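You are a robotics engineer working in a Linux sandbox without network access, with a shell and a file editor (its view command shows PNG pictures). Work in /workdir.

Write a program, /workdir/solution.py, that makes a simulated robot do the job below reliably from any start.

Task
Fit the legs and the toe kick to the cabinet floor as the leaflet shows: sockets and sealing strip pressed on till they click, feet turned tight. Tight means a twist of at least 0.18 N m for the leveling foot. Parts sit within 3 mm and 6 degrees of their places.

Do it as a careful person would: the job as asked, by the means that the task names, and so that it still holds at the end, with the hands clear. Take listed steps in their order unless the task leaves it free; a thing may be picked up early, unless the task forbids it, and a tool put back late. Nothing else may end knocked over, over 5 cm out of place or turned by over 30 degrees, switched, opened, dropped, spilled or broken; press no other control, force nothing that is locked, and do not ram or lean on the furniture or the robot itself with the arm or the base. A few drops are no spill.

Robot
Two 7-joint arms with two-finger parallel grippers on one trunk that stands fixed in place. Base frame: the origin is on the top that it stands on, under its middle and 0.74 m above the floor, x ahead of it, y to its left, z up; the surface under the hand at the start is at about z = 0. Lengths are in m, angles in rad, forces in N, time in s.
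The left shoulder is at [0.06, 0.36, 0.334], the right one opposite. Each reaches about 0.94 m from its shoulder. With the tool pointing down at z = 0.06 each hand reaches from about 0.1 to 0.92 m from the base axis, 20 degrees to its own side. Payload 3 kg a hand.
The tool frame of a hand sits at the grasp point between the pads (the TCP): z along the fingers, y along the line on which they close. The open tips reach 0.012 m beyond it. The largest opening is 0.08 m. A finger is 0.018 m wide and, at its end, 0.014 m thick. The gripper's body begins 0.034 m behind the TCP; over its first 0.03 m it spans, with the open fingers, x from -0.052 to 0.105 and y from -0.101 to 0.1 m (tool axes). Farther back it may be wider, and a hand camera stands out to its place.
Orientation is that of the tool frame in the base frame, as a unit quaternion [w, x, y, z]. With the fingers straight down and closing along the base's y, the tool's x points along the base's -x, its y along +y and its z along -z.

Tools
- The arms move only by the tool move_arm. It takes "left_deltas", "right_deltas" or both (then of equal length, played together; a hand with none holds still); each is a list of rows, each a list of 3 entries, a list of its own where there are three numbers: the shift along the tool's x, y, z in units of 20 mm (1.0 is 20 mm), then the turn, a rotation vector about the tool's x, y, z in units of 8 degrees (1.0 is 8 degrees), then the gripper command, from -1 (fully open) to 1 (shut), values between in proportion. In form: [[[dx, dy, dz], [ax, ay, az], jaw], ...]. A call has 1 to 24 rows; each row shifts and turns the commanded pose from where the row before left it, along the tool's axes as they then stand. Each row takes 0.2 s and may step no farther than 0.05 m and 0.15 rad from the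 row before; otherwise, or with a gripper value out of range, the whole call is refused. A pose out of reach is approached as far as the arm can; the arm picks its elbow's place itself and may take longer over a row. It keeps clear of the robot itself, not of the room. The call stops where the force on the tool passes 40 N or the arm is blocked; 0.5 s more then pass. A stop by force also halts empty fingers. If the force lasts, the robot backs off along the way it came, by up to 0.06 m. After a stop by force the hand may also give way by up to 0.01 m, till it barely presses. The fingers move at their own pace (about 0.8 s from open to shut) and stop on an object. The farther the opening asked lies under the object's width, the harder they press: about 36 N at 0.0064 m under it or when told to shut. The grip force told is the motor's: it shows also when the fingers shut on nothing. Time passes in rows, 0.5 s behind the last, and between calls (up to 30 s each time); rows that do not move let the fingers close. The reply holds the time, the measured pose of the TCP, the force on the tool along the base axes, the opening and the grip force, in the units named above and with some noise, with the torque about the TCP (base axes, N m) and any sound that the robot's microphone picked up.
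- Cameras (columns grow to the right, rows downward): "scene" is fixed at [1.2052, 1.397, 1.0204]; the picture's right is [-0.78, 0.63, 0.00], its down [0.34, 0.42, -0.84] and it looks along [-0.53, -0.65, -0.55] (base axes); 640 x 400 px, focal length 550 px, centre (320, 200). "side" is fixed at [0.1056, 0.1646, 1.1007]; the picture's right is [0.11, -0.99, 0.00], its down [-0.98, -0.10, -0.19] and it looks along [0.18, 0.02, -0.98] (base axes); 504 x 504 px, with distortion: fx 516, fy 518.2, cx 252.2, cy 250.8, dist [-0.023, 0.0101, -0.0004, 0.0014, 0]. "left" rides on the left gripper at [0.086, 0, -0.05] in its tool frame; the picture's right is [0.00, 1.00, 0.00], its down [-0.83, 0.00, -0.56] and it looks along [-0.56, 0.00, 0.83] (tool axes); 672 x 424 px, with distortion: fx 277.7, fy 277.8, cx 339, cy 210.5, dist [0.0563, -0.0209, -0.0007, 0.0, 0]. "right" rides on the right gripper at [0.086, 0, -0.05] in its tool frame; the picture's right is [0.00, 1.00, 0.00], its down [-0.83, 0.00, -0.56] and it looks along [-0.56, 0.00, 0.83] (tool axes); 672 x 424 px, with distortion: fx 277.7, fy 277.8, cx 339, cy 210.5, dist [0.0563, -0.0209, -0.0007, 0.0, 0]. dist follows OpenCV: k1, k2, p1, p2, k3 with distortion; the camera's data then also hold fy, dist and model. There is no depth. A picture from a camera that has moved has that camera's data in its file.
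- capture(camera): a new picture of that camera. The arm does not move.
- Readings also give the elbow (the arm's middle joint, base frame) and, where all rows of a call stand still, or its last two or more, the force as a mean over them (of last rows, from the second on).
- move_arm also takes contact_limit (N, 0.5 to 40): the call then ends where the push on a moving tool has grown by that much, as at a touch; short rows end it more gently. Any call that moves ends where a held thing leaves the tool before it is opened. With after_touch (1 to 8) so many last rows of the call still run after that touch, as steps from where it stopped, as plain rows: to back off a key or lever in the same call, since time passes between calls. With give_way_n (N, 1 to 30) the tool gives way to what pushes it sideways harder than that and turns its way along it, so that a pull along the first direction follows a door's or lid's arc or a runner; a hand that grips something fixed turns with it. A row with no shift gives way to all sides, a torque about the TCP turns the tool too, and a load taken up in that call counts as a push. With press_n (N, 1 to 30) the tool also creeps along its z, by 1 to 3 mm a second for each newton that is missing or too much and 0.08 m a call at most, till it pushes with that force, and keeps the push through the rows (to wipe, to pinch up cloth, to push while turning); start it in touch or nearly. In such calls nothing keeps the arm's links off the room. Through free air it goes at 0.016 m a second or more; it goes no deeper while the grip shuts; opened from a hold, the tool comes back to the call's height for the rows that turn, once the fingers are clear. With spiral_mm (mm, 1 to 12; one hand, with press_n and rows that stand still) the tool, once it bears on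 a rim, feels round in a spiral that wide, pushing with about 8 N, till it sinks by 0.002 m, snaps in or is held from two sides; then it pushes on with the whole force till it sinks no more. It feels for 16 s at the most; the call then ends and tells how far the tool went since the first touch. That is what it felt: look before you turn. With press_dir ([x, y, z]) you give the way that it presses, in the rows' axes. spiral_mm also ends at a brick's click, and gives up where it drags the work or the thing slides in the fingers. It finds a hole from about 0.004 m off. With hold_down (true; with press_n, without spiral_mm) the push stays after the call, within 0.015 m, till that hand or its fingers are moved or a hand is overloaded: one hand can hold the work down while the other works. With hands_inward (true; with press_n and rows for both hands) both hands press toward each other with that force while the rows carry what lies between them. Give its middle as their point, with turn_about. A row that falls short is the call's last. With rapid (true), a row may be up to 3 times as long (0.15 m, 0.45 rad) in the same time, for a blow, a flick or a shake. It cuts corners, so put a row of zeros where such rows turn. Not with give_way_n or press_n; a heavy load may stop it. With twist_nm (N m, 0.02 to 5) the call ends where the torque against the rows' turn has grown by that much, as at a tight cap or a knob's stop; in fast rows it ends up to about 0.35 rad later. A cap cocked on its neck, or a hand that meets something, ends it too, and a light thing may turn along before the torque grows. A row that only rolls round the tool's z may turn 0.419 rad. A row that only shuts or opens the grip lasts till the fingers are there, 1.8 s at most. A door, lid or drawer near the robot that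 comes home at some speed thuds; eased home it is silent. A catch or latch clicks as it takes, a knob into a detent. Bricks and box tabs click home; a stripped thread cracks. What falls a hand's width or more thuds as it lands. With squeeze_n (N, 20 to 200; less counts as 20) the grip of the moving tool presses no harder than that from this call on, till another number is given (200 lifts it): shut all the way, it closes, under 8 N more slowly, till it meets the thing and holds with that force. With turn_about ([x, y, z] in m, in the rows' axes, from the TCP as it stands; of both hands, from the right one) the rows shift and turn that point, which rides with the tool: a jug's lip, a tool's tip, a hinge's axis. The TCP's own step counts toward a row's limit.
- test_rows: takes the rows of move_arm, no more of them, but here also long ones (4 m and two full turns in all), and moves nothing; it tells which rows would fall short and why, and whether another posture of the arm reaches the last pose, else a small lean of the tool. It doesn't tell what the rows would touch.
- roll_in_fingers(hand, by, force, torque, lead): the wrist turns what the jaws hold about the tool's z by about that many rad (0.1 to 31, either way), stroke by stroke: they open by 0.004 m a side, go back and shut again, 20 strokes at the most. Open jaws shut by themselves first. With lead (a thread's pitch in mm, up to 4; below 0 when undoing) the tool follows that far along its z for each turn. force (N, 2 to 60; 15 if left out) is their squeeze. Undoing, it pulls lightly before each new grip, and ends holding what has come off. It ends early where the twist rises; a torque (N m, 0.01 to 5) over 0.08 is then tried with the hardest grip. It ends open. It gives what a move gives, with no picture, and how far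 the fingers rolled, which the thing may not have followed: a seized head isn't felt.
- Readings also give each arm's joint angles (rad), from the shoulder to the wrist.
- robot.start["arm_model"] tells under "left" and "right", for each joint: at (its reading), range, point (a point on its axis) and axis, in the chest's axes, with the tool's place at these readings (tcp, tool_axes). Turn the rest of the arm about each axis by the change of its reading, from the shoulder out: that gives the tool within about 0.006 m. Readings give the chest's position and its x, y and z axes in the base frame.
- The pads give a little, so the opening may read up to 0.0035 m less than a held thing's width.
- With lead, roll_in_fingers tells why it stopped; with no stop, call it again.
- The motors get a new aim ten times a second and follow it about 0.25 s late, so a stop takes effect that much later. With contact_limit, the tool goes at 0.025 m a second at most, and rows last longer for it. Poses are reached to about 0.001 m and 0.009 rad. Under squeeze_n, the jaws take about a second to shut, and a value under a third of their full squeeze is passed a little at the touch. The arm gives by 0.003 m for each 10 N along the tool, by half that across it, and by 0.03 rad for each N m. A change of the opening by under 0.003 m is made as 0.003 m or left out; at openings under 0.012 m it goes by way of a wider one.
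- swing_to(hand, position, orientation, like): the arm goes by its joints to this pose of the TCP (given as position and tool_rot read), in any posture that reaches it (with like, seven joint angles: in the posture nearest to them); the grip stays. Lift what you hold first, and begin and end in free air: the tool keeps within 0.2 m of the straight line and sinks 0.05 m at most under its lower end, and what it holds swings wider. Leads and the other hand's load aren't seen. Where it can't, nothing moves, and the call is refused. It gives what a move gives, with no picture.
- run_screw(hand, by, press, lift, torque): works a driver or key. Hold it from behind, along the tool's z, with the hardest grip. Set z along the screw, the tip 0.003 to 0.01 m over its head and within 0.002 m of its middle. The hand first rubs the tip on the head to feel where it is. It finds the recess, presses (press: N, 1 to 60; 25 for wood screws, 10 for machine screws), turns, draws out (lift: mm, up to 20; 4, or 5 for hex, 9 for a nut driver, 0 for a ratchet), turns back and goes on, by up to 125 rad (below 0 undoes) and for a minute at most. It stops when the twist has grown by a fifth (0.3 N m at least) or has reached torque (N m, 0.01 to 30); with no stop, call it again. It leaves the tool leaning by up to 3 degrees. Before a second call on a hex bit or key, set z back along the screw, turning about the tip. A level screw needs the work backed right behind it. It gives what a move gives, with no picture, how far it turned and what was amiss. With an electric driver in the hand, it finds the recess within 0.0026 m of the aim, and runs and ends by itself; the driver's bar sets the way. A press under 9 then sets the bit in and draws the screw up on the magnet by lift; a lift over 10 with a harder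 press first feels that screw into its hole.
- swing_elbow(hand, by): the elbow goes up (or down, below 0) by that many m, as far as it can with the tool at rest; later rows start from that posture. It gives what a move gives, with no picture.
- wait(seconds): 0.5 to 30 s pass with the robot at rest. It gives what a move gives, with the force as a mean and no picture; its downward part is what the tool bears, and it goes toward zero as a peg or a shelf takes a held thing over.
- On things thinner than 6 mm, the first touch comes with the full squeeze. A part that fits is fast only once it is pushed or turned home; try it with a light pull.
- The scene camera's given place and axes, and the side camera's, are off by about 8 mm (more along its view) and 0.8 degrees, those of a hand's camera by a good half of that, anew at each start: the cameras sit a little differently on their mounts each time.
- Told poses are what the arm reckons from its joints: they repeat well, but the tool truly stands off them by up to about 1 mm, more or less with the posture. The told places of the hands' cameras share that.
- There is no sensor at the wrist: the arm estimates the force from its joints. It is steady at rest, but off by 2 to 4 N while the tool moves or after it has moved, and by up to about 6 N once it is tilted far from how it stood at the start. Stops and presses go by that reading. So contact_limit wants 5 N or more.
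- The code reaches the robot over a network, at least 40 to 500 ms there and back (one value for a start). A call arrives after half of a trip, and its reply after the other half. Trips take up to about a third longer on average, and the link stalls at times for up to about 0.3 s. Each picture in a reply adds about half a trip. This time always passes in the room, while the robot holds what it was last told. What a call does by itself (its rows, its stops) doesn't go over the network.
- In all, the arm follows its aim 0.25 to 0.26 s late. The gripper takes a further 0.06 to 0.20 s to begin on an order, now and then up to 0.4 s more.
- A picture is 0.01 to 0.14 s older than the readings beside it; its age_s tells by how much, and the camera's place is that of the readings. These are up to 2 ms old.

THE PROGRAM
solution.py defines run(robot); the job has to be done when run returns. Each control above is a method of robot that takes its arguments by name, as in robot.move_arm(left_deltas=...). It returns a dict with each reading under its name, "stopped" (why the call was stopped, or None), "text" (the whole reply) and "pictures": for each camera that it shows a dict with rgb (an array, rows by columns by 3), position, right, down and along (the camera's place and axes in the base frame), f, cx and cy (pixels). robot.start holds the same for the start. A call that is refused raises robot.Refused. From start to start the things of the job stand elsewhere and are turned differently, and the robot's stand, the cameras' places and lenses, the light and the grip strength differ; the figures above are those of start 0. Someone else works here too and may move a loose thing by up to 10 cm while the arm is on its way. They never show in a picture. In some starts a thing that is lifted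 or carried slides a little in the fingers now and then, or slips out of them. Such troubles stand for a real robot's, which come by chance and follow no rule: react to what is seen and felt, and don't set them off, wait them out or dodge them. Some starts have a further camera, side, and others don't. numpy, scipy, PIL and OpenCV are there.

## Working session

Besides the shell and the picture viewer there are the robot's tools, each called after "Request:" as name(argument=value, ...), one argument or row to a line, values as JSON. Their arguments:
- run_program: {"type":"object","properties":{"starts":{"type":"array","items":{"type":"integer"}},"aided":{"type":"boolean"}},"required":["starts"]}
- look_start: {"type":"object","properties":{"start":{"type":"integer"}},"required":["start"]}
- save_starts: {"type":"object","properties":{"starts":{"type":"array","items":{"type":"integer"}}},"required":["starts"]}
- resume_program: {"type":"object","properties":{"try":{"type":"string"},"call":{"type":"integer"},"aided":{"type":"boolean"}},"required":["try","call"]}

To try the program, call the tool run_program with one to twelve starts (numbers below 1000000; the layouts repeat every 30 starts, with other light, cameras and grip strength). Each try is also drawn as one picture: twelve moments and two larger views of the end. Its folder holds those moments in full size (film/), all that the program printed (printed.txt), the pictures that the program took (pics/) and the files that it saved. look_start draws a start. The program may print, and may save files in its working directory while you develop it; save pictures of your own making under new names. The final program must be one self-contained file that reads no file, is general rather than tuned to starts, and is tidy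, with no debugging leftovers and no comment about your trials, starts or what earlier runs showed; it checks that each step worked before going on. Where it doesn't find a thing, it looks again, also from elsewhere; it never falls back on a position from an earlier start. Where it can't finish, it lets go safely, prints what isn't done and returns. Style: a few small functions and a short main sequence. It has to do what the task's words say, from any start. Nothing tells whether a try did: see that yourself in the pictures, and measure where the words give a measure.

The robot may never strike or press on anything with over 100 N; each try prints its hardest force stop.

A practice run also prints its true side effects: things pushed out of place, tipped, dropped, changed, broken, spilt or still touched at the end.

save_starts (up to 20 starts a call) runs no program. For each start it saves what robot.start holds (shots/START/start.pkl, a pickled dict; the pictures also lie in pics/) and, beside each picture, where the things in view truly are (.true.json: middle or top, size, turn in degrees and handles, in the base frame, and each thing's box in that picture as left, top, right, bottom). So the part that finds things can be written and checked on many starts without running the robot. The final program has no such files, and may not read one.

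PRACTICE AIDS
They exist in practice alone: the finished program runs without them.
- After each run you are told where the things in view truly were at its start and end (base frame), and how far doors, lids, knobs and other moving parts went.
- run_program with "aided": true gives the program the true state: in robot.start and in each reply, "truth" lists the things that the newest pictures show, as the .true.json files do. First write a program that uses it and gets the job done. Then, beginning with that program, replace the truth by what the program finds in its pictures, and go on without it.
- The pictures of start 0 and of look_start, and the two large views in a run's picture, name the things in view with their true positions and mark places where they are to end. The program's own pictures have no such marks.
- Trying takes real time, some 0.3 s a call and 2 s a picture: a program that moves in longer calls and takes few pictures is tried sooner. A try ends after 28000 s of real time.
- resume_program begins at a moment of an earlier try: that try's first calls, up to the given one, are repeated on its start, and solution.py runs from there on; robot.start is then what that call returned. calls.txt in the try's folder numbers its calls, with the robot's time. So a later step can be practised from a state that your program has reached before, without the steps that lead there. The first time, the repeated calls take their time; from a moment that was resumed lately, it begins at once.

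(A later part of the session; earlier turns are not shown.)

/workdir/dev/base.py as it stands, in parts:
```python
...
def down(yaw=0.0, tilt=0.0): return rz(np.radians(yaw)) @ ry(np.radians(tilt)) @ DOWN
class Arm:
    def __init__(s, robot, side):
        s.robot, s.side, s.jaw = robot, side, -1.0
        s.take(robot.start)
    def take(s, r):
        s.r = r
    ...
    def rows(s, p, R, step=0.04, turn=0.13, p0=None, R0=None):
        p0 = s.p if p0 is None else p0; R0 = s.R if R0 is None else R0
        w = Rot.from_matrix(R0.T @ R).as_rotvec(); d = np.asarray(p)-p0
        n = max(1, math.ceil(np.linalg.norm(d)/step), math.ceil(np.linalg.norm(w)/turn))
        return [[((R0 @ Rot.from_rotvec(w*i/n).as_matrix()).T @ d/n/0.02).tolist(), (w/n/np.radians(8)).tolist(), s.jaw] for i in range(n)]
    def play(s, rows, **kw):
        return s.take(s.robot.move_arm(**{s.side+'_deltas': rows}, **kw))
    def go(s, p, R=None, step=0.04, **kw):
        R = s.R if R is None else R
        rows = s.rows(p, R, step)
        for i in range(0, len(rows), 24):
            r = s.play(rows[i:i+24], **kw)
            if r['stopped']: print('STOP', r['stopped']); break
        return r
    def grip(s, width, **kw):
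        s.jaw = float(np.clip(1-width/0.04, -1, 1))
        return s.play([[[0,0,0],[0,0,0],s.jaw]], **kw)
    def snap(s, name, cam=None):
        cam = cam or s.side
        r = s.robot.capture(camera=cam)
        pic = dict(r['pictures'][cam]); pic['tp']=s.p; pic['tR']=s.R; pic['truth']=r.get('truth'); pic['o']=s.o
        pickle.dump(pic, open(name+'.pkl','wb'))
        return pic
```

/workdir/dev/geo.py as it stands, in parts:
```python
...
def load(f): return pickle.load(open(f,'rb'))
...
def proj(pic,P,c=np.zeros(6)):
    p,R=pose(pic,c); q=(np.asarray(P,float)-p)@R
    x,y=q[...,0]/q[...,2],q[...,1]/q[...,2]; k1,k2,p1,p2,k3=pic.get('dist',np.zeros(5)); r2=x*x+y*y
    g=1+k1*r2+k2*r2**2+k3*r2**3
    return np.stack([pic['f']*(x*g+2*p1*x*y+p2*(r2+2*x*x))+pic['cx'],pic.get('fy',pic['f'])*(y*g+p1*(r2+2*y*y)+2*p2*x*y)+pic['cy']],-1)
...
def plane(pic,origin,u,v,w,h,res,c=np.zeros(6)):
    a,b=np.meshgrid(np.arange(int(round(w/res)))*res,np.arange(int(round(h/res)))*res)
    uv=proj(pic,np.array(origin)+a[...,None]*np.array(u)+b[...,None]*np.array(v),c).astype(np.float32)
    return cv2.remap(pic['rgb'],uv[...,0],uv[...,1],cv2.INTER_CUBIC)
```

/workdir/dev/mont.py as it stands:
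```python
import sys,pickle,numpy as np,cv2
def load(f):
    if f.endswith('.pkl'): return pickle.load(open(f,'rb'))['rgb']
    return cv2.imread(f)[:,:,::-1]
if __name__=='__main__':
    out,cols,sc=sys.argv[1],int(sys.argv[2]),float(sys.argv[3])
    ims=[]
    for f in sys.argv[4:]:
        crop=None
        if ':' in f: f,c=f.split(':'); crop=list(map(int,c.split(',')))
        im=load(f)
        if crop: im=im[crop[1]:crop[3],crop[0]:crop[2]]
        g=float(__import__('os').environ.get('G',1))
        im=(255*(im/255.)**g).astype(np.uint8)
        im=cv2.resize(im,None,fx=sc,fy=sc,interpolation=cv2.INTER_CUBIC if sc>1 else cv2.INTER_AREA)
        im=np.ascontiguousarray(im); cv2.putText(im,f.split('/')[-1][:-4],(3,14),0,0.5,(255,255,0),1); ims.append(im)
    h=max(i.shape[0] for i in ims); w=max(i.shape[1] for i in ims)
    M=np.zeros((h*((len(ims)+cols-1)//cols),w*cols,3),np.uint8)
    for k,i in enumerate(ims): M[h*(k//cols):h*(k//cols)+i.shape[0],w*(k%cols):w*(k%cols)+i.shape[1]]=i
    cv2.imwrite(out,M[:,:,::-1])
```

Request:
run_program(
  starts=[0],
  aided=true,
)

```text
start 0: the program ran to its end; ended at 62 s after 40 calls; force stops 0; side effects: none; picture: runs/005_start0/film.png
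truly, at the start (base frame, m): leg tube middle [0.26, 0.54, 0.038], turned 0.0 degrees; leg tube middle [0.325, 0.54, 0.038], turned 0.0 degrees; leg tube middle [0.39, 0.54, 0.038], turned 0.0 degrees; leg tube middle [0.455, 0.54, 0.038], turned 0.0 degrees; toe kick clip middle [0.313, 0.615, 0.012], turned -90.0 degrees; toe kick clip middle [0.437, 0.611, 0.012], turned -78.0 degrees; toe kick middle [0.38, -0.146, 0.046], turned -180.0 degrees; vent grille middle [0.597, 0.553, 0.025], turned 0.0 degrees; leg socket middle [0.26, 0.46, 0.023], turned 0.0 degrees; leveling foot middle [0.255, -0.06, 0.022], turned 0.0 degrees; leg socket middle [0.325, 0.46, 0.023], turned 0.0 degrees; leveling foot middle [0.332, -0.06, 0.022], turned 0.0 degrees; leg socket middle [0.39, 0.46, 0.023], turned 0.0 degrees; leveling foot middle [0.409, -0.06, 0.022], turned 0.0 degrees; leg socket middle [0.455, 0.46, 0.023], turned 0.0 degrees; leveling foot middle [0.486, -0.06, 0.022], turned 0.0 degrees
truly, at the end (base frame, m): leg tube middle [0.26, 0.54, 0.038], turned 0.0 degrees; leg tube middle [0.325, 0.54, 0.038], turned 0.0 degrees; leg tube middle [0.39, 0.54, 0.038], turned 0.0 degrees; leg tube middle [0.455, 0.54, 0.038], turned 0.0 degrees; toe kick clip middle [0.313, 0.615, 0.012], turned -90.0 degrees; toe kick clip middle [0.437, 0.611, 0.012], turned -78.0 degrees; toe kick middle [0.38, -0.146, 0.046], turned -180.0 degrees; vent grille middle [0.597, 0.553, 0.025], turned 0.0 degrees; leg socket middle [0.26, 0.46, 0.023], turned 0.0 degrees; leveling foot middle [0.255, -0.06, 0.022], turned 0.0 degrees; leg socket middle [0.325, 0.46, 0.023], turned 0.0 degrees; leveling foot middle [0.332, -0.06, 0.022], turned 0.0 degrees; leg socket middle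 [0.39, 0.46, 0.023], turned 0.0 degrees; leveling foot middle [0.409, -0.06, 0.022], turned 0.0 degrees; leg socket middle [0.455, 0.46, 0.023], turned 0.0 degrees; leveling foot middle [0.486, -0.06, 0.022], turned 0.0 degrees
left err [-0.6 -0.1  0.2] [-0.136, -0.099, 0.492, 2.403, 0.213, 1.33, 0.234] [3.84, -1.745] [0.106, 0.327, 0.656]
left err [0.8 0.2 0.1] [0.045, -0.496, 0.632, 2.981, 0.511, 0.635, 0.201] [4.887, -2.269] [-0.0341, 0.3148, 0.644]
left err [ 0.3 -0.2  0.1] [-0.183, -0.056, 0.571, 2.532, 0.211, 1.077, 0.234] [3.84, -1.745] [0.1191, 0.3259, 0.653]
left err [-0.5 -0.9 -0.3] [-0.136, -0.489, 0.888, 2.78, 0.55, 0.766, 1.506] [5.585, -0.873] [-0.033, 0.283, 0.637]
left err [0.8 0.2 0.6] [-0.133, -0.361, 0.433, 2.81, 0.803, 0.873, 0.892] [4.712, -1.222] [0.0238, 0.3201, 0.6562]
left err [-0.1  0.  -0.6] [0.021, -0.408, 0.504, 2.819, 0.354, 0.887, 0.222] [4.887, -2.269] [-0.0001, 0.3211, 0.6531]
left err [ 0.4 -0.2  0.3] [0.169, -0.583, 0.187, 2.998, 0.157, 0.719, -1.018] [3.491, -3.665] [-0.0478, 0.3631, 0.6419]
left err [ 0.9  0.2 -0.3] [0.073, -0.148, 0.541, 2.574, -0.195, 1.07, -0.497] [3.142, -2.618] [0.0799, 0.3161, 0.6571]
left err [-0.6 -0.1 -0.3] [0.01, -0.155, 0.478, 2.796, 0.255, 0.653, 0.264] [4.014, -2.443] [0.0829, 0.322, 0.6581]
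right err [ 0.  -0.3 -3. ] [0.759, 0.637, 0.199, 1.417, 0.3, 1.433, 0.845] [1.396, -5.061] [0.2317, -0.174, 0.5399]
right err [ 0.8 -0.2  0.5] [1.068, 0.408, 0.07, 1.953, -0.044, 0.78, 1.164] [1.047, -5.411] [0.1521, -0.1809, 0.591]
right err [-0.6  0.4 -0.2] [0.81, 0.635, 0.169, 1.555, 0.274, 1.232, 0.829] [1.396, -5.061] [0.224, -0.1668, 0.5398]
right err [-0.3  0.6  0.3] [0.775, 0.239, 0.279, 2.126, -0.106, 0.785, -0.099] [2.269, -4.014] [0.1529, -0.2371, 0.622]
right err [ 0.4 -0.2 -1.2] [0.923, 0.789, 0.241, 1.22, -0.199, 1.593, -0.047] [2.269, -3.84] [0.2131, -0.1241, 0.5]
right err [ 0.8 -0.1  0.5] [0.941, 0.433, 0.143, 1.831, 0.113, 0.965, 1.007] [1.222, -5.236] [0.172, -0.1861, 0.5862]
right err [-2.1  0.9 -0.3] [1.726, 0.698, -0.726, 1.587, 0.51, 1.061, 2.079] [0.175, -6.109] [0.0748, -0.104, 0.5363]
right err [ 0.6 -0.8  0.5] [1.55, 0.393, -0.578, 2.044, 0.941, 0.686, 1.527] [0.524, -5.411] [0.1089, -0.176, 0.6002]
right err [ 0.6  0.2 -0.5] [1.482, 0.621, -0.504, 1.766, 0.534, 0.983, 0.705] [1.571, -5.236] [0.1209, -0.122, 0.549]
```

```bash
cd /workdir/dev && cat > t1.py <<'E'
from geo import *
H=np.array([[0.297,0.105,0.018],[0.297,0.295,0.018],[0.447,0.105,0.018],[0.447,0.295,0.018]])
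rows=[]
for s in ('left','right'):
  for k in (0,3):
    row=[]
    for i in range(9):
        pic=load(f'../runs/005_start0/{s}{i}.pkl')
        row.append(plane(pic,H[k]-[0.02,0.02,0],[0,1,0],[1,0,0],0.04,0.04,0.00025))
    rows.append(np.hstack(row))
cv2.imwrite('/tmp/a.png',np.vstack(rows)[:,:,::-1])
E
python3 t1.py
```

```text
(no output)
```

View /tmp/a.png

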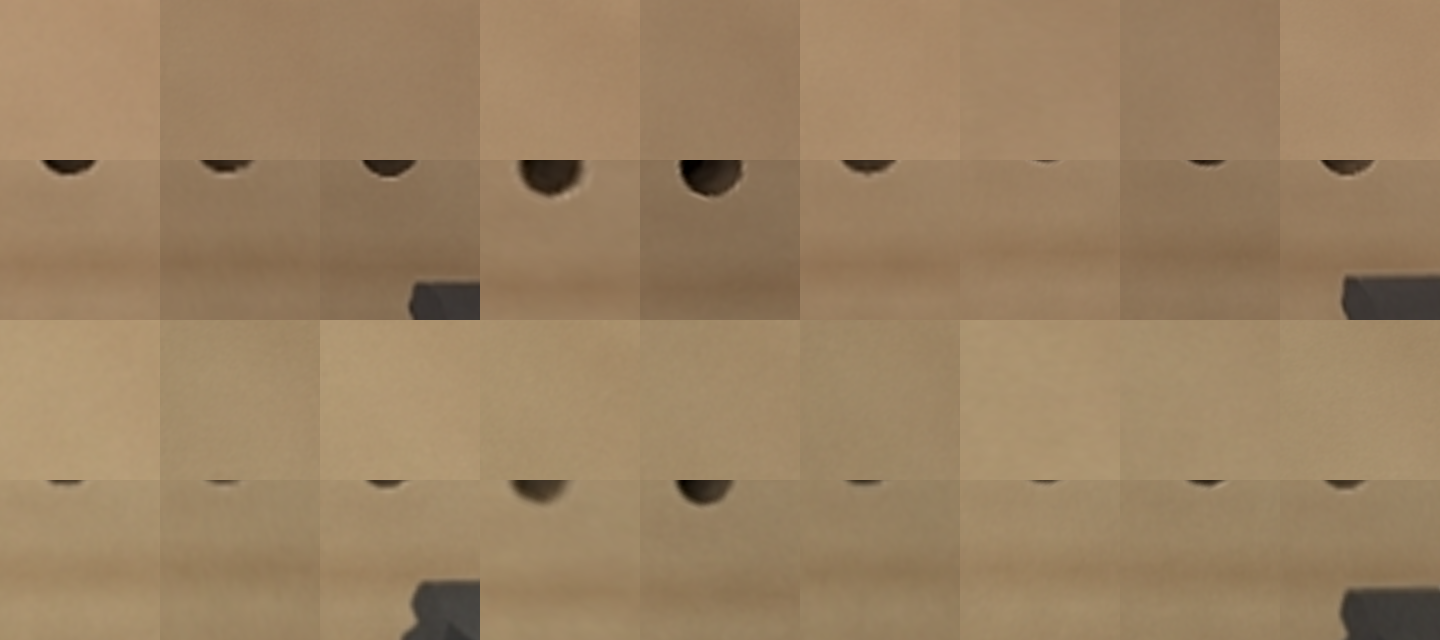

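```bash
cd /workdir/dev && cat >> geo.py <<'E'
def gray(pic):
    if 'g' not in pic: pic['g']=gaussian_filter(pic['rgb'].astype(np.float32).mean(2),0.6)
    return pic['g']
def edges(pic,P,N,pol,c,rng):
    uv=proj(pic,P,c); T=np.cross([0,0,1],N) if N.shape[-1]==3 else None
    t=proj(pic,P+1e-4*T,c)-uv; n=np.stack([-t[:,1],t[:,0]],-1); n/=np.linalg.norm(n,axis=1)[:,None]
    n*=np.sign(((proj(pic,P+1e-4*N,c)-uv)*n).sum(1))[:,None]
    s=np.arange(-rng,rng+.01,.25); q=uv[:,None]+s[:,None]*n[:,None]
    v=map_coordinates(gray(pic),[q[...,1],q[...,0]],order=3,mode='nearest')
    g=np.gradient(v,axis=1)*4; g=g*pol if pol else abs(g)
    k=np.clip(g.argmax(1),1,len(s)-2); i=np.arange(len(k)); a,b,d=g[i,k-1],g[i,k],g[i,k+1]
    off=s[k]+.25*np.clip((a-d)/(2*(a-2*b+d)-1e-9),-1,1)
    return uv+off[:,None]*n,n,b
def circ(r,n=24):
    a=np.arange(n)*2*np.pi/n; N=np.c_[np.cos(a),np.sin(a),0*a]; return N*r,N
E
cat > t2.py <<'E'
from geo import *
import sys
pic=load('../runs/005_start0/left0.pkl')
im=plane(pic,[0.2,0.0,0.018],[0,1,0],[1,0,0],0.4,0.35,0.001).mean(2)
m=(im<0.55*np.median(im)).astype(np.uint8); n,l,st,ce=cv2.connectedComponentsWithStats(m)
H=np.array([[0.2+ce[i][1]/1000,ce[i][0]/1000,0.018] for i in range(n) if 100<st[i][4]<260 and abs(st[i][2]-st[i][3])<3]); print(H)
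cal={}
for s in ('left','right'):
    pics=[load(f'../runs/005_start0/{s}{i}.pkl') for i in range(9)]
    x=np.r_[np.zeros(6),H[:,:2].ravel(),0.018,0.0075]
    for rng in (9,5,3,2):
        obs=[]
        for i,pic in enumerate(pics):
            for k in range(4):
                P,N=circ(x[15]); h=np.r_[x[6+2*k:8+2*k],x[14]]
                u=proj(pic,h,x[:6])
                if not(10<u[0]<660 and 10<u[1]<290): continue
                q,n,b=edges(pic,P+h,N,1,x[:6],rng); obs.append((i,k,q,n,N))
        def res(x):
            return np.concatenate([((proj(pics[i],N*x[15]+np.r_[x[6+2*k:8+2*k],x[14]],x[:6])-q)*n).sum(1) for i,k,q,n,N in obs])
        sol=least_squares(res,x,loss='soft_l1',f_scale=0.3,x_scale=1e-3); x=sol.x
    print(s,np.round(x*1000,2),'rms',np.sqrt(np.mean(sol.fun**2)),len(obs))
    r=sol.fun.reshape(len(obs),-1)
    for i in range(9): print(i,[np.round(2*(r[j][:,None]*o[3]).mean(0),2).tolist() for j,o in enumerate(obs) if o[0]==i])
    cal[s]=x[:6]
pickle.dump(cal,open('cal0.pkl','wb'))
E
python3 t2.py
```

```text
[[0.26003933 0.09001685 0.018     ]
 [0.26055    0.2928     0.018     ]
 [0.42188506 0.08913218 0.018     ]
 [0.423      0.292      0.018     ]]
left [ 5.4800e+00  1.8800e+00  3.6800e+00 -3.0000e-02 -4.7700e+00 -8.3000e-01
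  2.6287e+02  9.4890e+01  2.6372e+02  2.9565e+02  4.2354e+02  9.4090e+01
  4.2442e+02  2.9501e+02  1.7630e+01  7.5700e+00] rms 0.2146567806922421 34
0 [[0.0, -0.15], [-0.03, 0.05], [-0.12, -0.09], [-0.12, 0.08]]
1 [[-0.12, 0.17], [-0.02, -0.05], [0.05, 0.18], [0.2, 0.14]]
2 [[0.01, -0.03], [-0.13, 0.01], [0.05, -0.21], [-0.21, -0.17]]
3 [[-0.2, 0.13], [-0.15, -0.41], [0.07, -0.05], [0.17, -0.54]]
4 [[0.37, 0.18], [0.04, 0.38], [0.07, 0.08]]
5 [[-0.14, -0.1], [-0.21, -0.14], [-0.12, 0.01], [-0.09, 0.03]]
6 [[0.09, 0.24], [0.19, -0.25], [0.24, 0.47], [0.42, -0.15]]
7 [[-0.06, -0.16], [0.0, 0.05], [-0.13, -0.01]]
8 [[-0.0, 0.07], [0.06, -0.04], [0.11, 0.08], [0.12, 0.07]]
right [  2.26  -1.03  -2.64 -13.36   2.84  -5.51 263.37  96.53 263.83 296.7
 423.54  96.02 424.1  296.35  18.19   7.41] rms 0.2677188433114 34
0 [[0.08, -0.12], [0.14, 0.06], [0.02, -0.09], [0.07, 0.12]]
1 [[0.54, 0.57], [0.11, 0.35], [0.37, 0.23], [0.27, 0.11]]
2 [[-0.21, 0.14], [-0.21, 0.12], [-0.24, 0.09], [-0.22, 0.11]]
3 [[-0.22, -0.1], [-0.09, -0.57], [0.13, -0.25], [0.09, -0.49]]
4 [[0.26, 0.14], [-0.07, 0.26], [-0.02, 0.12]]
5 [[0.12, -0.2], [-0.12, -0.2], [0.09, -0.22], [0.01, -0.07]]
6 [[-0.05, 0.42], [0.0, -0.08], [0.22, 0.64], [0.27, 0.12]]
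7 [[-0.28, -0.15], [-0.25, -0.09], [-0.18, -0.11]]
8 [[-0.17, -0.06], [0.04, -0.15], [0.08, 0.01], [0.02, -0.12]]
```

```bash
cd /workdir/dev && cat >> geo.py <<'E'
def gridview(pic,c,origin,u,v,w,h,res,step=0.01,gamma=0.7):
    im=plane(pic,origin,u,v,w,h,res,c); im=np.ascontiguousarray((255*(im/255.)**gamma).astype(np.uint8))
    o=np.array(origin,float); a0=o@np.array(u); b0=o@np.array(v)
    for a in np.arange(np.ceil(a0/step-1e-6)*step,a0+w,step):
        x=int(round((a-a0)/res)); cv2.putText(im,'%d'%round(abs(a)*1000),(x+2,10),0,0.35,(255,255,0),1)
        for b in np.arange(np.ceil(b0/step-1e-6)*step,b0+h,step):
            y=int(round((b-b0)/res)); cv2.drawMarker(im,(x,y),(255,0,0),cv2.MARKER_CROSS,5,1)
    for b in np.arange(np.ceil(b0/step-1e-6)*step,b0+h,step):
        y=int(round((b-b0)/res)); cv2.putText(im,'%d'%round(abs(b)*1000),(0,y-2),0,0.35,(0,255,255),1)
    return im
def sheet(ims,cols,out='/tmp/a.png'):
    h=max(i.shape[0] for i in ims)+4; w=max(i.shape[1] for i in ims)+4
    M=np.zeros((h*((len(ims)+cols-1)//cols),w*cols,3),np.uint8)
    for k,i in enumerate(ims): M[h*(k//cols):h*(k//cols)+i.shape[0],w*(k%cols):w*(k%cols)+i.shape[1]]=i
    cv2.imwrite(out,M[:,:,::-1])
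E
cat > t3.py <<'E'
from geo import *
cal=load('cal0.pkl'); L,R=cal['left'],cal['right']
A='../runs/003_start0/';B='../runs/004_start0/'
X,Y,Z=np.eye(3)
ims=[gridview(load(A+'r_in3.pkl'),R,[0.22,-0.144,0.10],X,-Z,0.11,0.10,0.00025),
gridview(load(A+'r_in3.pkl'),R,[0.22,-0.136,0.10],X,-Z,0.11,0.10,0.00025),
gridview(load(A+'r_in2.pkl'),R,[0.43,-0.144,0.10],X,-Z,0.11,0.10,0.00025),
gridview(load(A+'r_in2.pkl'),R,[0.43,-0.136,0.10],X,-Z,0.11,0.10,0.00025),
gridview(load(A+'r_top1.pkl'),R,[0.22,-0.18,0.092],X,Y,0.11,0.06,0.00025),
gridview(load(A+'r_top1.pkl'),R,[0.255,-0.16,0.055],X,Y,0.055,0.03,0.000125,0.005),
gridview(load(B+'kick_slot.pkl'),R,[0.255,-0.16,0.055],X,Y,0.055,0.03,0.000125,0.005),
gridview(load(A+'r_top1.pkl'),R,[0.22,-0.24,0.025],X,Y,0.11,0.06,0.00025),
gridview(load(B+'clip_top.pkl'),L,[0.40,0.58,0.014],X,Y,0.07,0.06,0.00016,0.005),
gridview(load(B+'clip_side.pkl'),L,[0.40,0.58,0.014],X,Y,0.07,0.06,0.00016,0.005),
gridview(load(B+'gr_side.pkl'),L,[0.52,0.5445,0.06],X,-Z,0.11,0.07,0.00025),
gridview(load(B+'gr_end.pkl'),L,[0.52,0.53,0.051],X,Y,0.11,0.05,0.00025),
]
sheet(ims,4)
E
python3 t3.py
```

```text
(no output)
```

View /tmp/a.png

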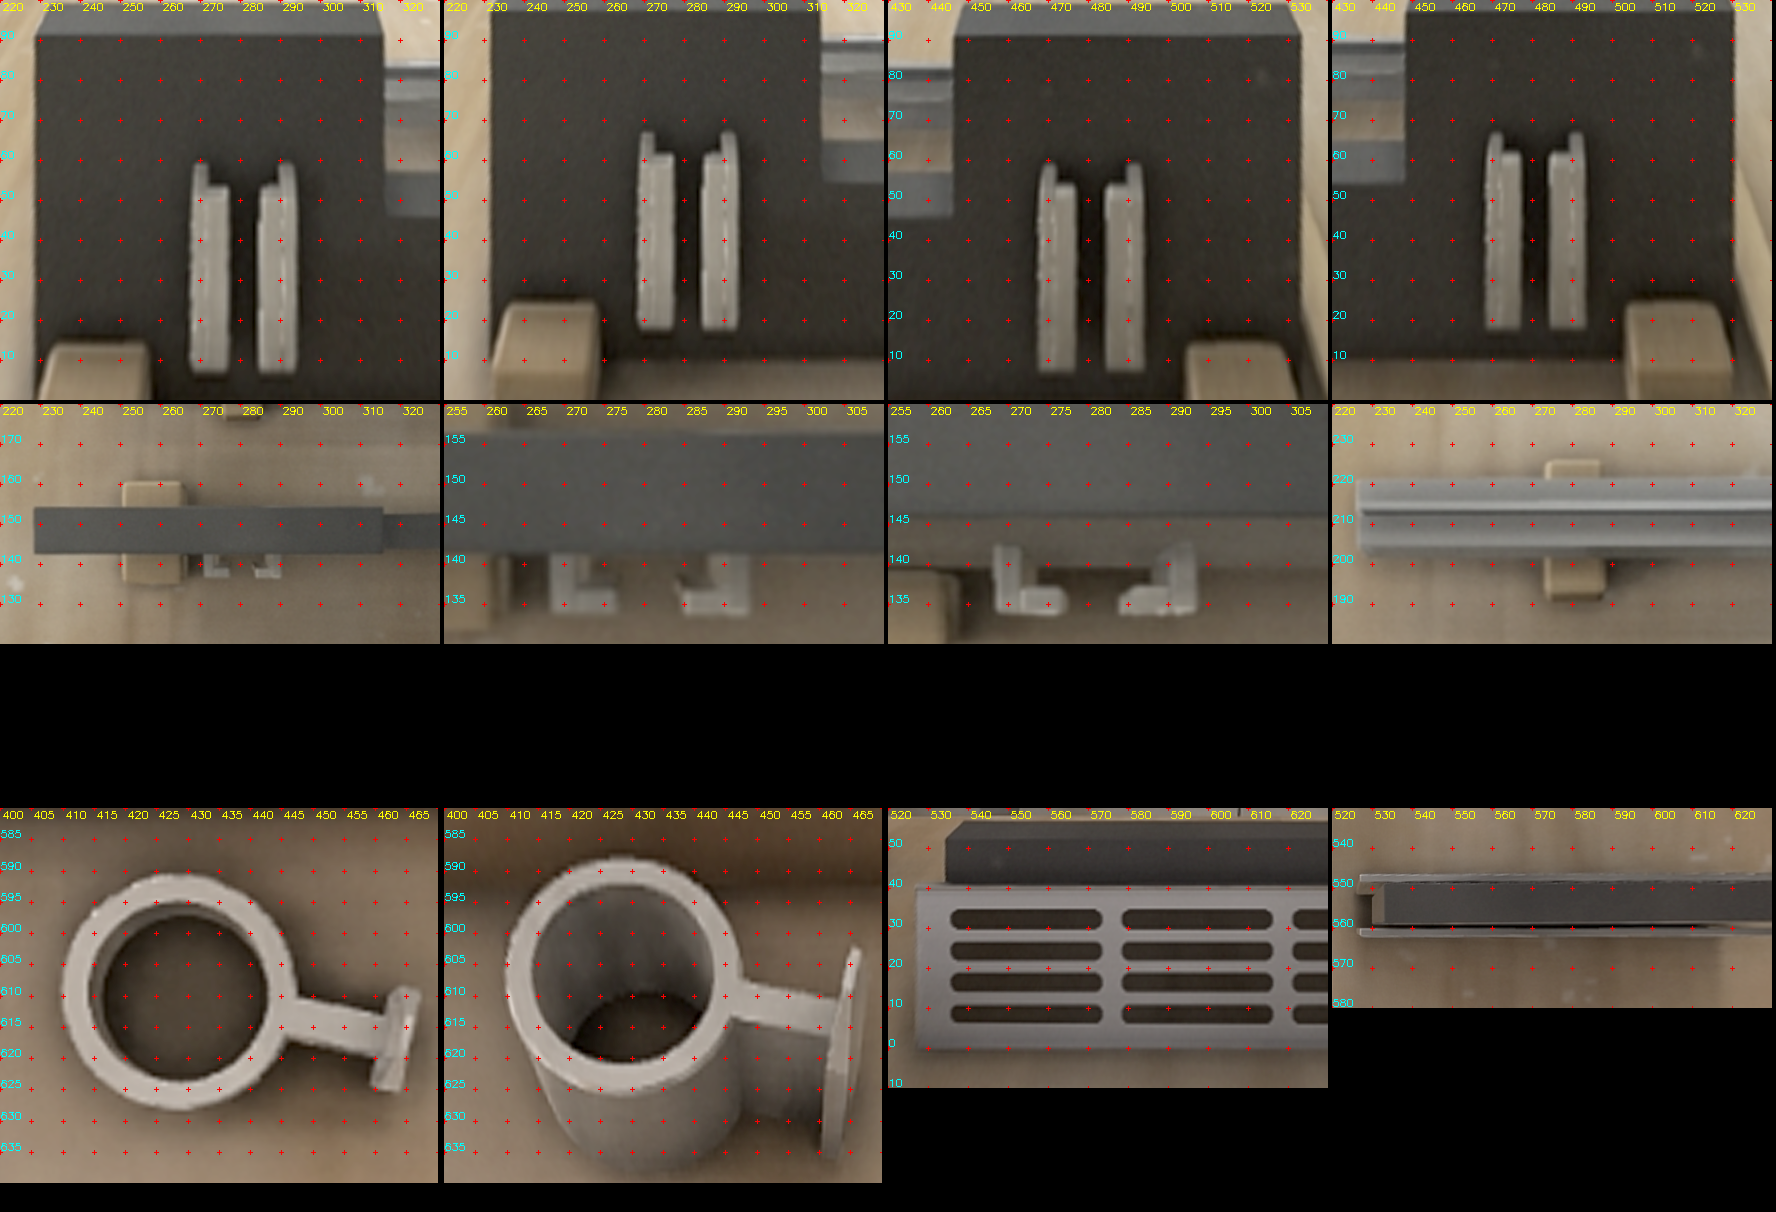

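```bash
cd /workdir/dev && cat >> base.py <<'E'
def show(a, tag):
    r=a.r
    extra=[l for l in r['text'].split('\n') if not l.startswith(('left_','right_','chest','clock','left joints','right joints'))]
    print(tag, 't',r['clock'],'p',np.round(a.p*1000,1),'f',a.f,'tq',a.t,'o',a.o,r[a.side+'_finger_force'],'|',r['stopped'],extra)
def truth(a,name):
    r=a.robot.capture(camera='scene')
    print('   ',[(t['centre'],t['yaw'],t['tilt'],t['foot_top_z']) for t in r['truth'] if t['name']==name])
def fine(a,p,R,n=2):
    for i in range(n):
        a.go(p,R)
        if np.linalg.norm(a.p-p)<0.0003: break
E
cat > e4.py <<'E'
def run(robot):
    L, R = Arm(robot,'left'), Arm(robot,'right')
    R.go([0.35,-0.40,0.35], down(0))
    p=np.array([0.455,0.46,0.12]); D=down(0)
    L.go(p,D); show(L,'a')
    L.play([[[0,0,0],[0,0,0],-1]]*2); show(L,'still')
    for i in range(4): L.go(p,D); show(L,'again'); print(np.degrees(Rot.from_matrix(L.R@D.T).as_rotvec()))
    L.snap('hover')
    L.grip(0.055)
    D=down(90)
    fine(L,p,D); L.snap('hover90')
    p[2]=0.036
    L.go(p,D,contact_limit=8); show(L,'down'); L.snap('at'); L.snap('at_scene','scene')
    L.grip(0); show(L,'grip'); L.snap('gripped')
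    L.go(p+[0,0,0.09],D); show(L,'lift'); L.snap('held'); truth(L,'leg socket')
    h=np.array([0.4244,0.295,0.075])
    L.go(h+[0,0,0.05],D); fine(L,h,D); show(L,'over'); L.snap('over'); truth(L,'leg socket')
    h[2]=0.054
    for z in range(54,30,-2):
        h[2]=z/1000; L.go(h,D); show(L,'z%d'%z)
        if L.f[2]>32 or L.r['stopped']: break
    truth(L,'leg socket'); L.snap('in')
    L.grip(0.06); show(L,'open')
    h[2]=0.12; L.go(h,D); truth(L,'leg socket'); L.snap('after')
E
cat base.py e4.py > ../solution.py
```

```text
(no output)
```

Request:
run_program(
  starts=[0],
  aided=true,
)

```text
start 0: the program ran to its end; ended at 51 s after 42 calls; force stops 1, the hardest at 43 N; side effects: none; picture: runs/006_start0/film.png
truly, at the start (base frame, m): leg tube middle [0.26, 0.54, 0.038], turned 0.0 degrees; leg tube middle [0.325, 0.54, 0.038], turned 0.0 degrees; leg tube middle [0.39, 0.54, 0.038], turned 0.0 degrees; leg tube middle [0.455, 0.54, 0.038], turned 0.0 degrees; toe kick clip middle [0.313, 0.615, 0.012], turned -90.0 degrees; toe kick clip middle [0.437, 0.611, 0.012], turned -78.0 degrees; toe kick middle [0.38, -0.146, 0.046], turned -180.0 degrees; vent grille middle [0.597, 0.553, 0.025], turned 0.0 degrees; leg socket middle [0.26, 0.46, 0.023], turned 0.0 degrees; leveling foot middle [0.255, -0.06, 0.022], turned 0.0 degrees; leg socket middle [0.325, 0.46, 0.023], turned 0.0 degrees; leveling foot middle [0.332, -0.06, 0.022], turned 0.0 degrees; leg socket middle [0.39, 0.46, 0.023], turned 0.0 degrees; leveling foot middle [0.409, -0.06, 0.022], turned 0.0 degrees; leg socket middle [0.455, 0.46, 0.023], turned 0.0 degrees; leveling foot middle [0.486, -0.06, 0.022], turned 0.0 degrees
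truly, at the end (base frame, m): leg tube middle [0.26, 0.54, 0.038], turned 0.0 degrees; leg tube middle [0.325, 0.54, 0.038], turned 0.0 degrees; leg tube middle [0.39, 0.54, 0.038], turned 0.0 degrees; leg tube middle [0.455, 0.54, 0.038], turned 0.0 degrees; toe kick clip middle [0.313, 0.615, 0.012], turned -90.0 degrees; toe kick clip middle [0.437, 0.611, 0.012], turned -78.0 degrees; toe kick middle [0.38, -0.146, 0.046], turned -180.0 degrees; vent grille middle [0.597, 0.553, 0.025], turned 0.0 degrees; leg socket middle [0.26, 0.46, 0.023], turned 0.0 degrees; leveling foot middle [0.255, -0.06, 0.022], turned 0.0 degrees; leg socket middle [0.325, 0.46, 0.023], turned 0.0 degrees; leveling foot middle [0.332, -0.06, 0.022], turned 0.0 degrees; leg socket middle [0.39, 0.46, 0.023], turned 0.0 degrees; leveling foot middle [0.409, -0.06, 0.022], turned 0.0 degrees; leg socket middle [0.423, 0.295, 0.027], turned 0.0 degrees; leveling foot middle [0.486, -0.06, 0.022], turned 0.0 degrees
.455, 0.459, 0.113], 0.0, 0, [0.093, 0.132])]
over t 33.2 p [424.2 294.7  75.1] f [-0.1  1.6  1. ] tq [-0.24  0.14  0.14] o 0.0386 35.5 | None []
    [([0.26, 0.46, 0.023], 0.0, 0, [0.003, 0.042]), ([0.325, 0.46, 0.023], 0.0, 0, [0.003, 0.042]), ([0.39, 0.46, 0.023], 0.0, 0, [0.003, 0.042]), ([0.424, 0.294, 0.062], 0.0, 0, [0.042, 0.082])]
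z54 t 35.4 p [424.9 295.8  53.8] f [-0.9  0.9  1.4] tq [-0.18  0.05  0.06] o 0.0386 35.9 | None []
z52 t 36.5 p [423.8 294.8  52.5] f [0.2 0.8 1.5] tq [-0.2   0.14 -0.02] o 0.0386 36.1 | None []
z50 t 37.5 p [423.9 294.6  49.9] f [-0.5 -0.6  2.1] tq [0.02 0.29 0.11] o 0.0386 36.3 | None []
z48 t 38.5 p [423.9 295.3  49.6] f [-4.  -2.3  7.5] tq [-0.06  0.4   0.03] o 0.0386 35.7 | None []
z46 t 39.6 p [423.6 295.   46.7] f [-7.2  0.3  8.8] tq [-0.02  0.43  0.12] o 0.0386 35.8 | None []
z44 t 40.6 p [423.3 295.3  44.1] f [-10.3   5.7  11.7] tq [-0.14  0.43  0.09] o 0.0386 36.2 | None []
z42 t 41.7 p [423.6 295.2  43.4] f [-14.8   4.9  16.1] tq [-0.14  0.68  0.09] o 0.0386 36.1 | None []
z40 t 42.9 p [423.4 295.4  38.8] f [-18.1   4.   14.1] tq [-0.27  0.59 -0.01] o 0.0386 36.2 | None ['heard: snap']
z38 t 43.9 p [423.5 295.3  38.8] f [-19.4   5.9  15.1] tq [-0.4   0.5   0.03] o 0.0386 36.0 | None []
z36 t 45.0 p [423.5 295.3  38.8] f [-22.2   6.8  23.4] tq [-0.41  0.55  0.02] o 0.0386 36.0 | None []
STOP stopped in row 1 (left hand): the force on the tool passed its limit at 43 N (the readings are from after the stop); the commanded pose is now the measured one
z34 t 46.0 p [423.3 295.   38.6] f [-0.9  1.6  1.5] tq [-0.37  0.34 -0.02] o 0.0386 36.5 | stopped in row 1 (left hand): the force on the tool passed its limit at 43 N (the readings are from after the stop); the commanded pose is now the measured one ['stops so far: 1, the hardest at 43 N', 'stopped in row 1 (left hand): the force on the tool passed its limit at 43 N (the readings are from after the stop); the commanded pose is now the measured one']
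    [([0.26, 0.46, 0.023], 0.0, 0, [0.003, 0.042]), ([0.325, 0.46, 0.023], 0.0, 0, [0.003, 0.042]), ([0.39, 0.46, 0.023], 0.0, 0, [0.003, 0.042]), ([0.423, 0.295, 0.027], 0.0, 0, [0.007, 0.047])]
open t 48.3 p [423.3 295.   38.6] f [1.1 3.  0.6] tq [-0.32  0.28 -0.03] o 0.0595 0.0 | None ['stops so far: 1, the hardest at 43 N']
    [([0.26, 0.46, 0.023], 0.0, 0, [0.003, 0.042]), ([0.325, 0.46, 0.023], 0.0, 0, [0.003, 0.042]), ([0.39, 0.46, 0.023], 0.0, 0, [0.003, 0.042]), ([0.423, 0.295, 0.027], 0.0, 0, [0.007, 0.047])]
```

```bash
cd /workdir/runs/006_start0; head -16 printed.txt | cut -c1-250; G=0.7 python3 ../../dev/mont.py /tmp/a.png 3 0.9 hover90.pkl at.pkl held.pkl over.pkl in.pkl at_scene.pkl
```

```text
a t 6.2 p [454.7 459.6 120.4] f [-1.   0.5  1.1] tq [-0.1   0.07  0.06] o 0.08 0.1 | None []
still t 7.5 p [454.5 459.9 120.7] f [-1.   0.4  1. ] tq [-0.1   0.06  0.07] o 0.08 0.1 | None []
again t 8.5 p [455.3 460.9 119.5] f [-1.2  0.6  1.3] tq [-0.11 -0.05  0.01] o 0.08 0.0 | None []
[ 0.          0.         -0.11459152]
again t 9.6 p [455.7 459.3 119.7] f [-1.1  1.6  0.6] tq [-0.23 -0.03  0.  ] o 0.08 0.0 | None []
[0.         0.         0.45836379]
again t 10.6 p [454.8 460.1 120.8] f [-0.9  0.8 -0.1] tq [-0.1  -0.02  0.01] o 0.08 0.1 | None []
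[ 0.          0.         -0.11459152]
again t 11.7 p [454.6 460.1 119.5] f [-0.6  1.2  0.5] tq [-0.15  0.    0.08] o 0.08 0.1 | None []
[ 0.          0.         -0.11459152]
down t 22.9 p [454.7 460.4  35.5] f [0.  3.  1.5] tq [-0.32  0.08  0.12] o 0.0549 0.1 | None []
grip t 25.9 p [454.7 460.5  35.8] f [-0.1  3.   1.7] tq [-0.33  0.11  0.12] o 0.0386 35.9 | None []
lift t 27.8 p [454.8 458.7 126.3] f [ 0.1  1.  -0.1] tq [-0.17  0.12 -0.01] o 0.0386 35.8 | None []
    [([0.26, 0.46, 0.023], 0.0, 0, [0.003, 0.042]), ([0.325, 0.46, 0.023], 0.0, 0, [0.003, 0.042]), ([0.39, 0.46, 0.023], 0.0, 0, [0.003, 0.042]), ([0.455, 0.459, 0.113], 0.0, 0, [0.093, 0.132])]
over t 33.2 p [424.2 294.7  75.1] f [-0.1  1.6  1. ] tq [-0.24  0.14  0.14] o 0.0386 35.5 | None []
    [([0.26, 0.46, 0.023], 0.0, 0, [0.003, 0.042]), ([0.325, 0.46, 0.023], 0.0, 0, [0.003, 0.042]), ([0.39, 0.46, 0.023], 0.0, 0, [0.003, 0.042]), ([0.424, 0.294, 0.062], 0.0, 0, [0.042, 0.082])]
```

View /tmp/a.png

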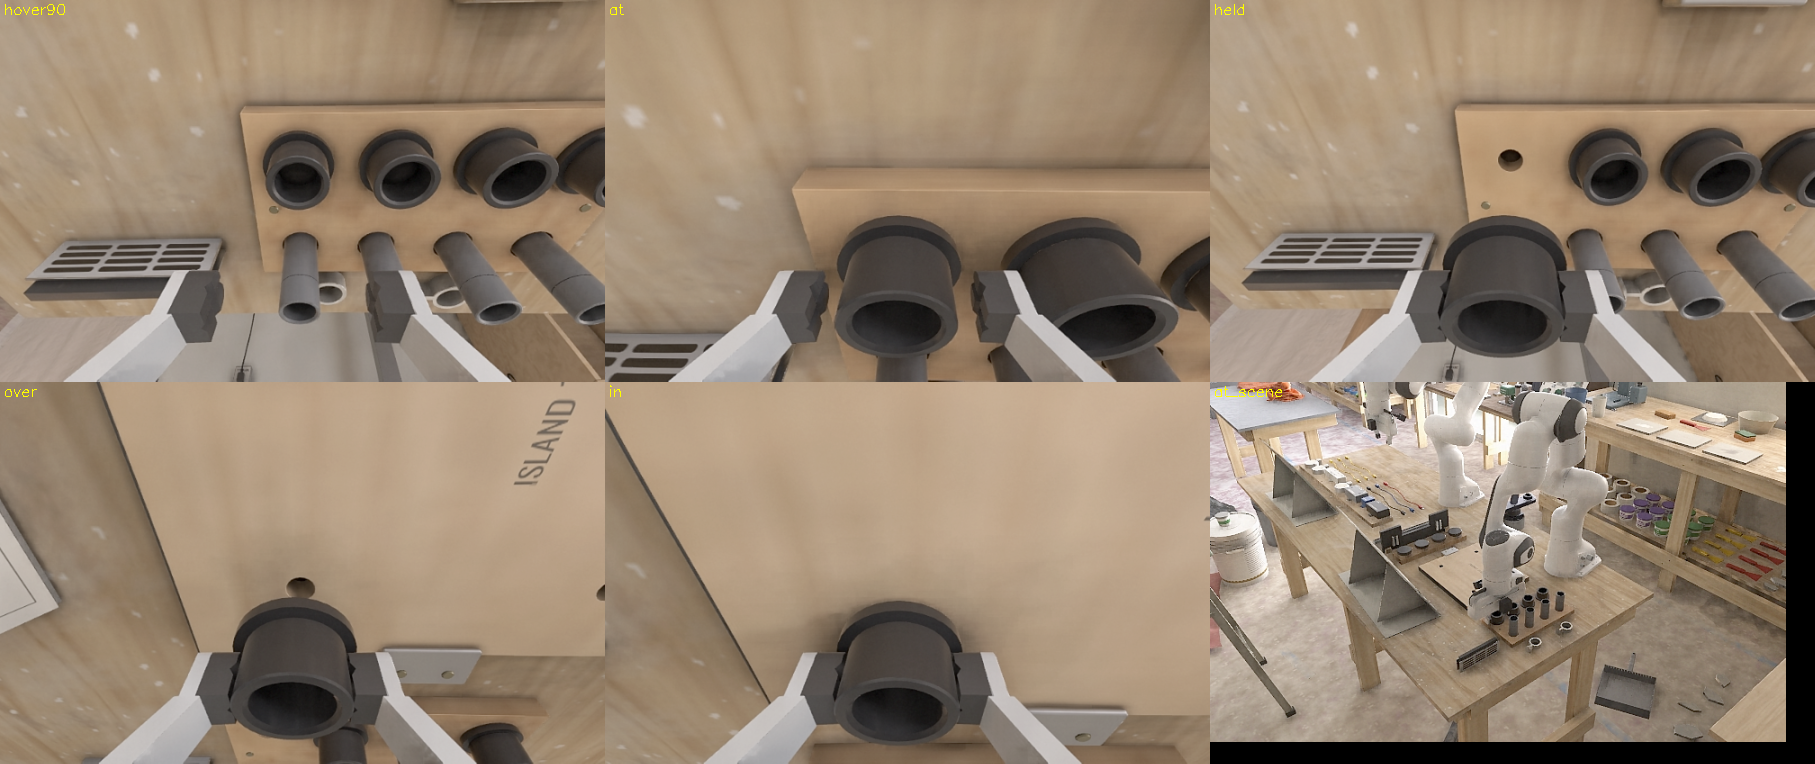

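```bash
cd /workdir/dev && python3 - <<'E'
s=open('base.py').read()
s=s.replace("""        s.take(robot.start)
""","""        s.take(robot.start); s.cp, s.cR = s.p.copy(), s.R.copy()
""")
s=s.replace("p0 = s.p if p0 is None else p0; R0 = s.R if R0 is None else R0","p0 = s.cp if p0 is None else p0; R0 = s.cR if R0 is None else R0")
s=s.replace("""        return s.take(s.robot.move_arm(**{s.side+'_deltas': rows}, **kw))
""","""        r = s.take(s.robot.move_arm(**{s.side+'_deltas': rows}, **kw))
        for d,w,j in rows:
            s.cp = s.cp + s.cR @ np.array(d)*0.02; s.cR = s.cR @ Rot.from_rotvec(np.array(w)*np.radians(8)).as_matrix()
        if r['stopped'] or 'press_n' in kw or 'give_way_n' in kw: s.sync()
        return r
    def sync(s): s.cp, s.cR = s.p.copy(), s.R.copy()
""")
s=s.replace("R = s.R if R is None else R\n","R = s.cR if R is None else R\n")
open('base.py','w').write(s)
E
cat > e5.py <<'E'
def err(a,tag): print(tag,np.round((a.p-a.cp)*1000,1),np.round(np.degrees(Rot.from_matrix(a.R@a.cR.T).as_rotvec()),2),a.f)
def run(robot):
    L, R = Arm(robot,'left'), Arm(robot,'right')
    p=np.array([0.42,0.35,0.15]); D=down(0); Z=[[0,0,0],[0,0,0],-1]
    L.go(p,D); err(L,'arrive')
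    for i in range(4): L.play([Z]); err(L,'zero')
    for i in range(2): L.take(robot.wait(seconds=1)); err(L,'wait')
    for i in range(5): L.go(L.cp+[0,0,-0.005]); err(L,'down5')
    for i in range(5): L.go(L.cp+[0.0003,0,0]); err(L,'x.3')
    for i in range(3):
        L.go(L.cp+[0,0,0.05]); err(L,'up50'); L.go(L.cp+[0,0,-0.05],step=0.005); err(L,'slow down50')
    for i in range(2):
        L.go(L.cp+[0,0,0.05]); L.go(L.cp+[0,0,-0.05],contact_limit=8); err(L,'limit down50')
    for i in range(3):
        pic=L.snap('x'); print(np.round(pic['position'],5), np.round(L.p+L.R@[0.086,0,-0.05],5))
    print(robot.capture(camera='left')['text'])
    print(robot.test_rows(left_deltas=L.rows([0.38,-0.21,0.05],down(0),1,10)+L.rows([0.47,0.195,0.1],down(90),1,10,np.array([0.38,-0.21,0.05]),down(0)))['text'])
    print([m for m in dir(robot) if not m.startswith('_')])
E
cat base.py e5.py > ../solution.py
```

```text
(no output)
```

Request:
run_program(
  starts=[0],
  aided=true,
)

```text
start 0: the program ran to its end; ended at 44 s after 32 calls; force stops 0; side effects: none; picture: runs/007_start0/film.png
truly, at the start (base frame, m): leg tube middle [0.26, 0.54, 0.038], turned 0.0 degrees; leg tube middle [0.325, 0.54, 0.038], turned 0.0 degrees; leg tube middle [0.39, 0.54, 0.038], turned 0.0 degrees; leg tube middle [0.455, 0.54, 0.038], turned 0.0 degrees; toe kick clip middle [0.313, 0.615, 0.012], turned -90.0 degrees; toe kick clip middle [0.437, 0.611, 0.012], turned -78.0 degrees; toe kick middle [0.38, -0.146, 0.046], turned -180.0 degrees; vent grille middle [0.597, 0.553, 0.025], turned 0.0 degrees; leg socket middle [0.26, 0.46, 0.023], turned 0.0 degrees; leveling foot middle [0.255, -0.06, 0.022], turned 0.0 degrees; leg socket middle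 [0.325, 0.46, 0.023], turned 0.0 degrees; leveling foot middle [0.332, -0.06, 0.022], turned 0.0 degrees; leg socket middle [0.39, 0.46, 0.023], turned 0.0 degrees; leveling foot middle [0.409, -0.06, 0.022], turned 0.0 degrees; leg socket middle [0.455, 0.46, 0.023], turned 0.0 degrees; leveling foot middle [0.486, -0.06, 0.022], turned 0.0 degrees
truly, at the end (base frame, m): leg tube middle [0.26, 0.54, 0.038], turned 0.0 degrees; leg tube middle [0.325, 0.54, 0.038], turned 0.0 degrees; leg tube middle [0.39, 0.54, 0.038], turned 0.0 degrees; leg tube middle [0.455, 0.54, 0.038], turned 0.0 degrees; toe kick clip middle [0.313, 0.615, 0.012], turned -90.0 degrees; toe kick clip middle [0.437, 0.611, 0.012], turned -78.0 degrees; toe kick middle [0.38, -0.146, 0.046], turned -180.0 degrees; vent grille middle [0.597, 0.553, 0.025], turned 0.0 degrees; leg socket middle [0.26, 0.46, 0.023], turned 0.0 degrees; leveling foot middle [0.255, -0.06, 0.022], turned 0.0 degrees; leg socket middle [0.325, 0.46, 0.023], turned 0.0 degrees; leveling foot middle [0.332, -0.06, 0.022], turned 0.0 degrees; leg socket middle [0.39, 0.46, 0.023], turned 0.0 degrees; leveling foot middle [0.409, -0.06, 0.022], turned 0.0 degrees; leg socket middle [0.455, 0.46, 0.023], turned 0.0 degrees; leveling foot middle [0.486, -0.06, 0.022], turned 0.0 degrees
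arrive [-0.1 -0.1  0.2] [ 0.11  0.   -0.11] [0.1 1.6 1.7]
zero [0.1 0.2 0.3] [ 0.    0.   -0.11] [0.1 1.6 1.6]
zero [0.1 0.2 0.3] [ 0.    0.   -0.11] [0.2 1.5 1.7]
zero [0.1 0.2 0.3] [ 0.    0.   -0.11] [0.1 1.6 1.6]
zero [0.1 0.2 0.3] [ 0.    0.   -0.11] [0.1 1.5 1.7]
wait [0.1 0.2 0.3] [ 0.    0.   -0.11] [0.2 1.5 1.6]
wait [0.1 0.2 0.3] [ 0.    0.   -0.11] [0.1 1.5 1.7]
down5 [ 0.1  0.2 -0.3] [ 0.    0.   -0.11] [-0.5  1.4  2. ]
down5 [ 0.2 -0.1  0.5] [ 0.    0.   -0.11] [0.3 1.4 1.8]
down5 [ 0.3  0.3 -0.2] [ 0.    0.   -0.11] [0.2 1.5 2.4]
down5 [0.3 0.2 0.3] [ 0.    0.   -0.11] [-0.2  1.6  2.9]
down5 [0.4 0.  0.1] [ 0.    0.   -0.11] [-0.2  1.4  3.2]
x.3 [ 0.1 -0.1  0.2] [ 0.    0.   -0.11] [-0.3  1.4  3.2]
x.3 [-0.2 -0.1  0.2] [ 0.    0.   -0.11] [-0.2  1.4  3.2]
x.3 [-0.5 -0.1  0.2] [ 0.    0.   -0.11] [-0.2  1.4  3.2]
x.3 [-0.3  0.9  0.2] [ 0.    0.   -0.11] [-0.4  1.4  3. ]
x.3 [0.2 0.2 0. ] [ 0.    0.   -0.11] [0.  1.8 3.1]
up50 [-0.   0.2  0.2] [ 0.    0.   -0.11] [-0.5  0.1  2.4]
slow down50 [-0.   0.3 -0.2] [ 0.    0.   -0.11] [-0.3  1.1  1.9]
up50 [0.1 0.1 0.1] [ 0.    0.   -0.11] [1.1 1.5 2.1]
slow down50 [-0.   0.6  0. ] [ 0.    0.   -0.11] [-1.3  3.   2.7]
up50 [-0.6  0.5  0. ] [ 0.    0.   -0.11] [ 1.4 -0.1  0.2]
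slow down50 [-0.   0.2 -0.3] [ 0.    0.   -0.11] [-0.7  1.9  1. ]
limit down50 [-0.1  0.3 -0.1] [ 0.    0.   -0.11] [1.7 2.  2.2]
limit down50 [-0.3  0.1  0. ] [ 0.    0.   -0.11] [-0.8  1.4  2.6]
[0.3361 0.3493 0.1752] [0.3352  0.35027 0.175  ]
[0.3361 0.3493 0.1753] [0.3352  0.35027 0.175  ]
[0.3361 0.3493 0.1752] [0.3352  0.35027 0.175  ]
taken
left hand would fall short: row 2 (row 2: the arm would meet the other arm; short by 0.152 m and 0.576 rad; another posture of the arm reaches the last pose)
['Refused', 'start']
```

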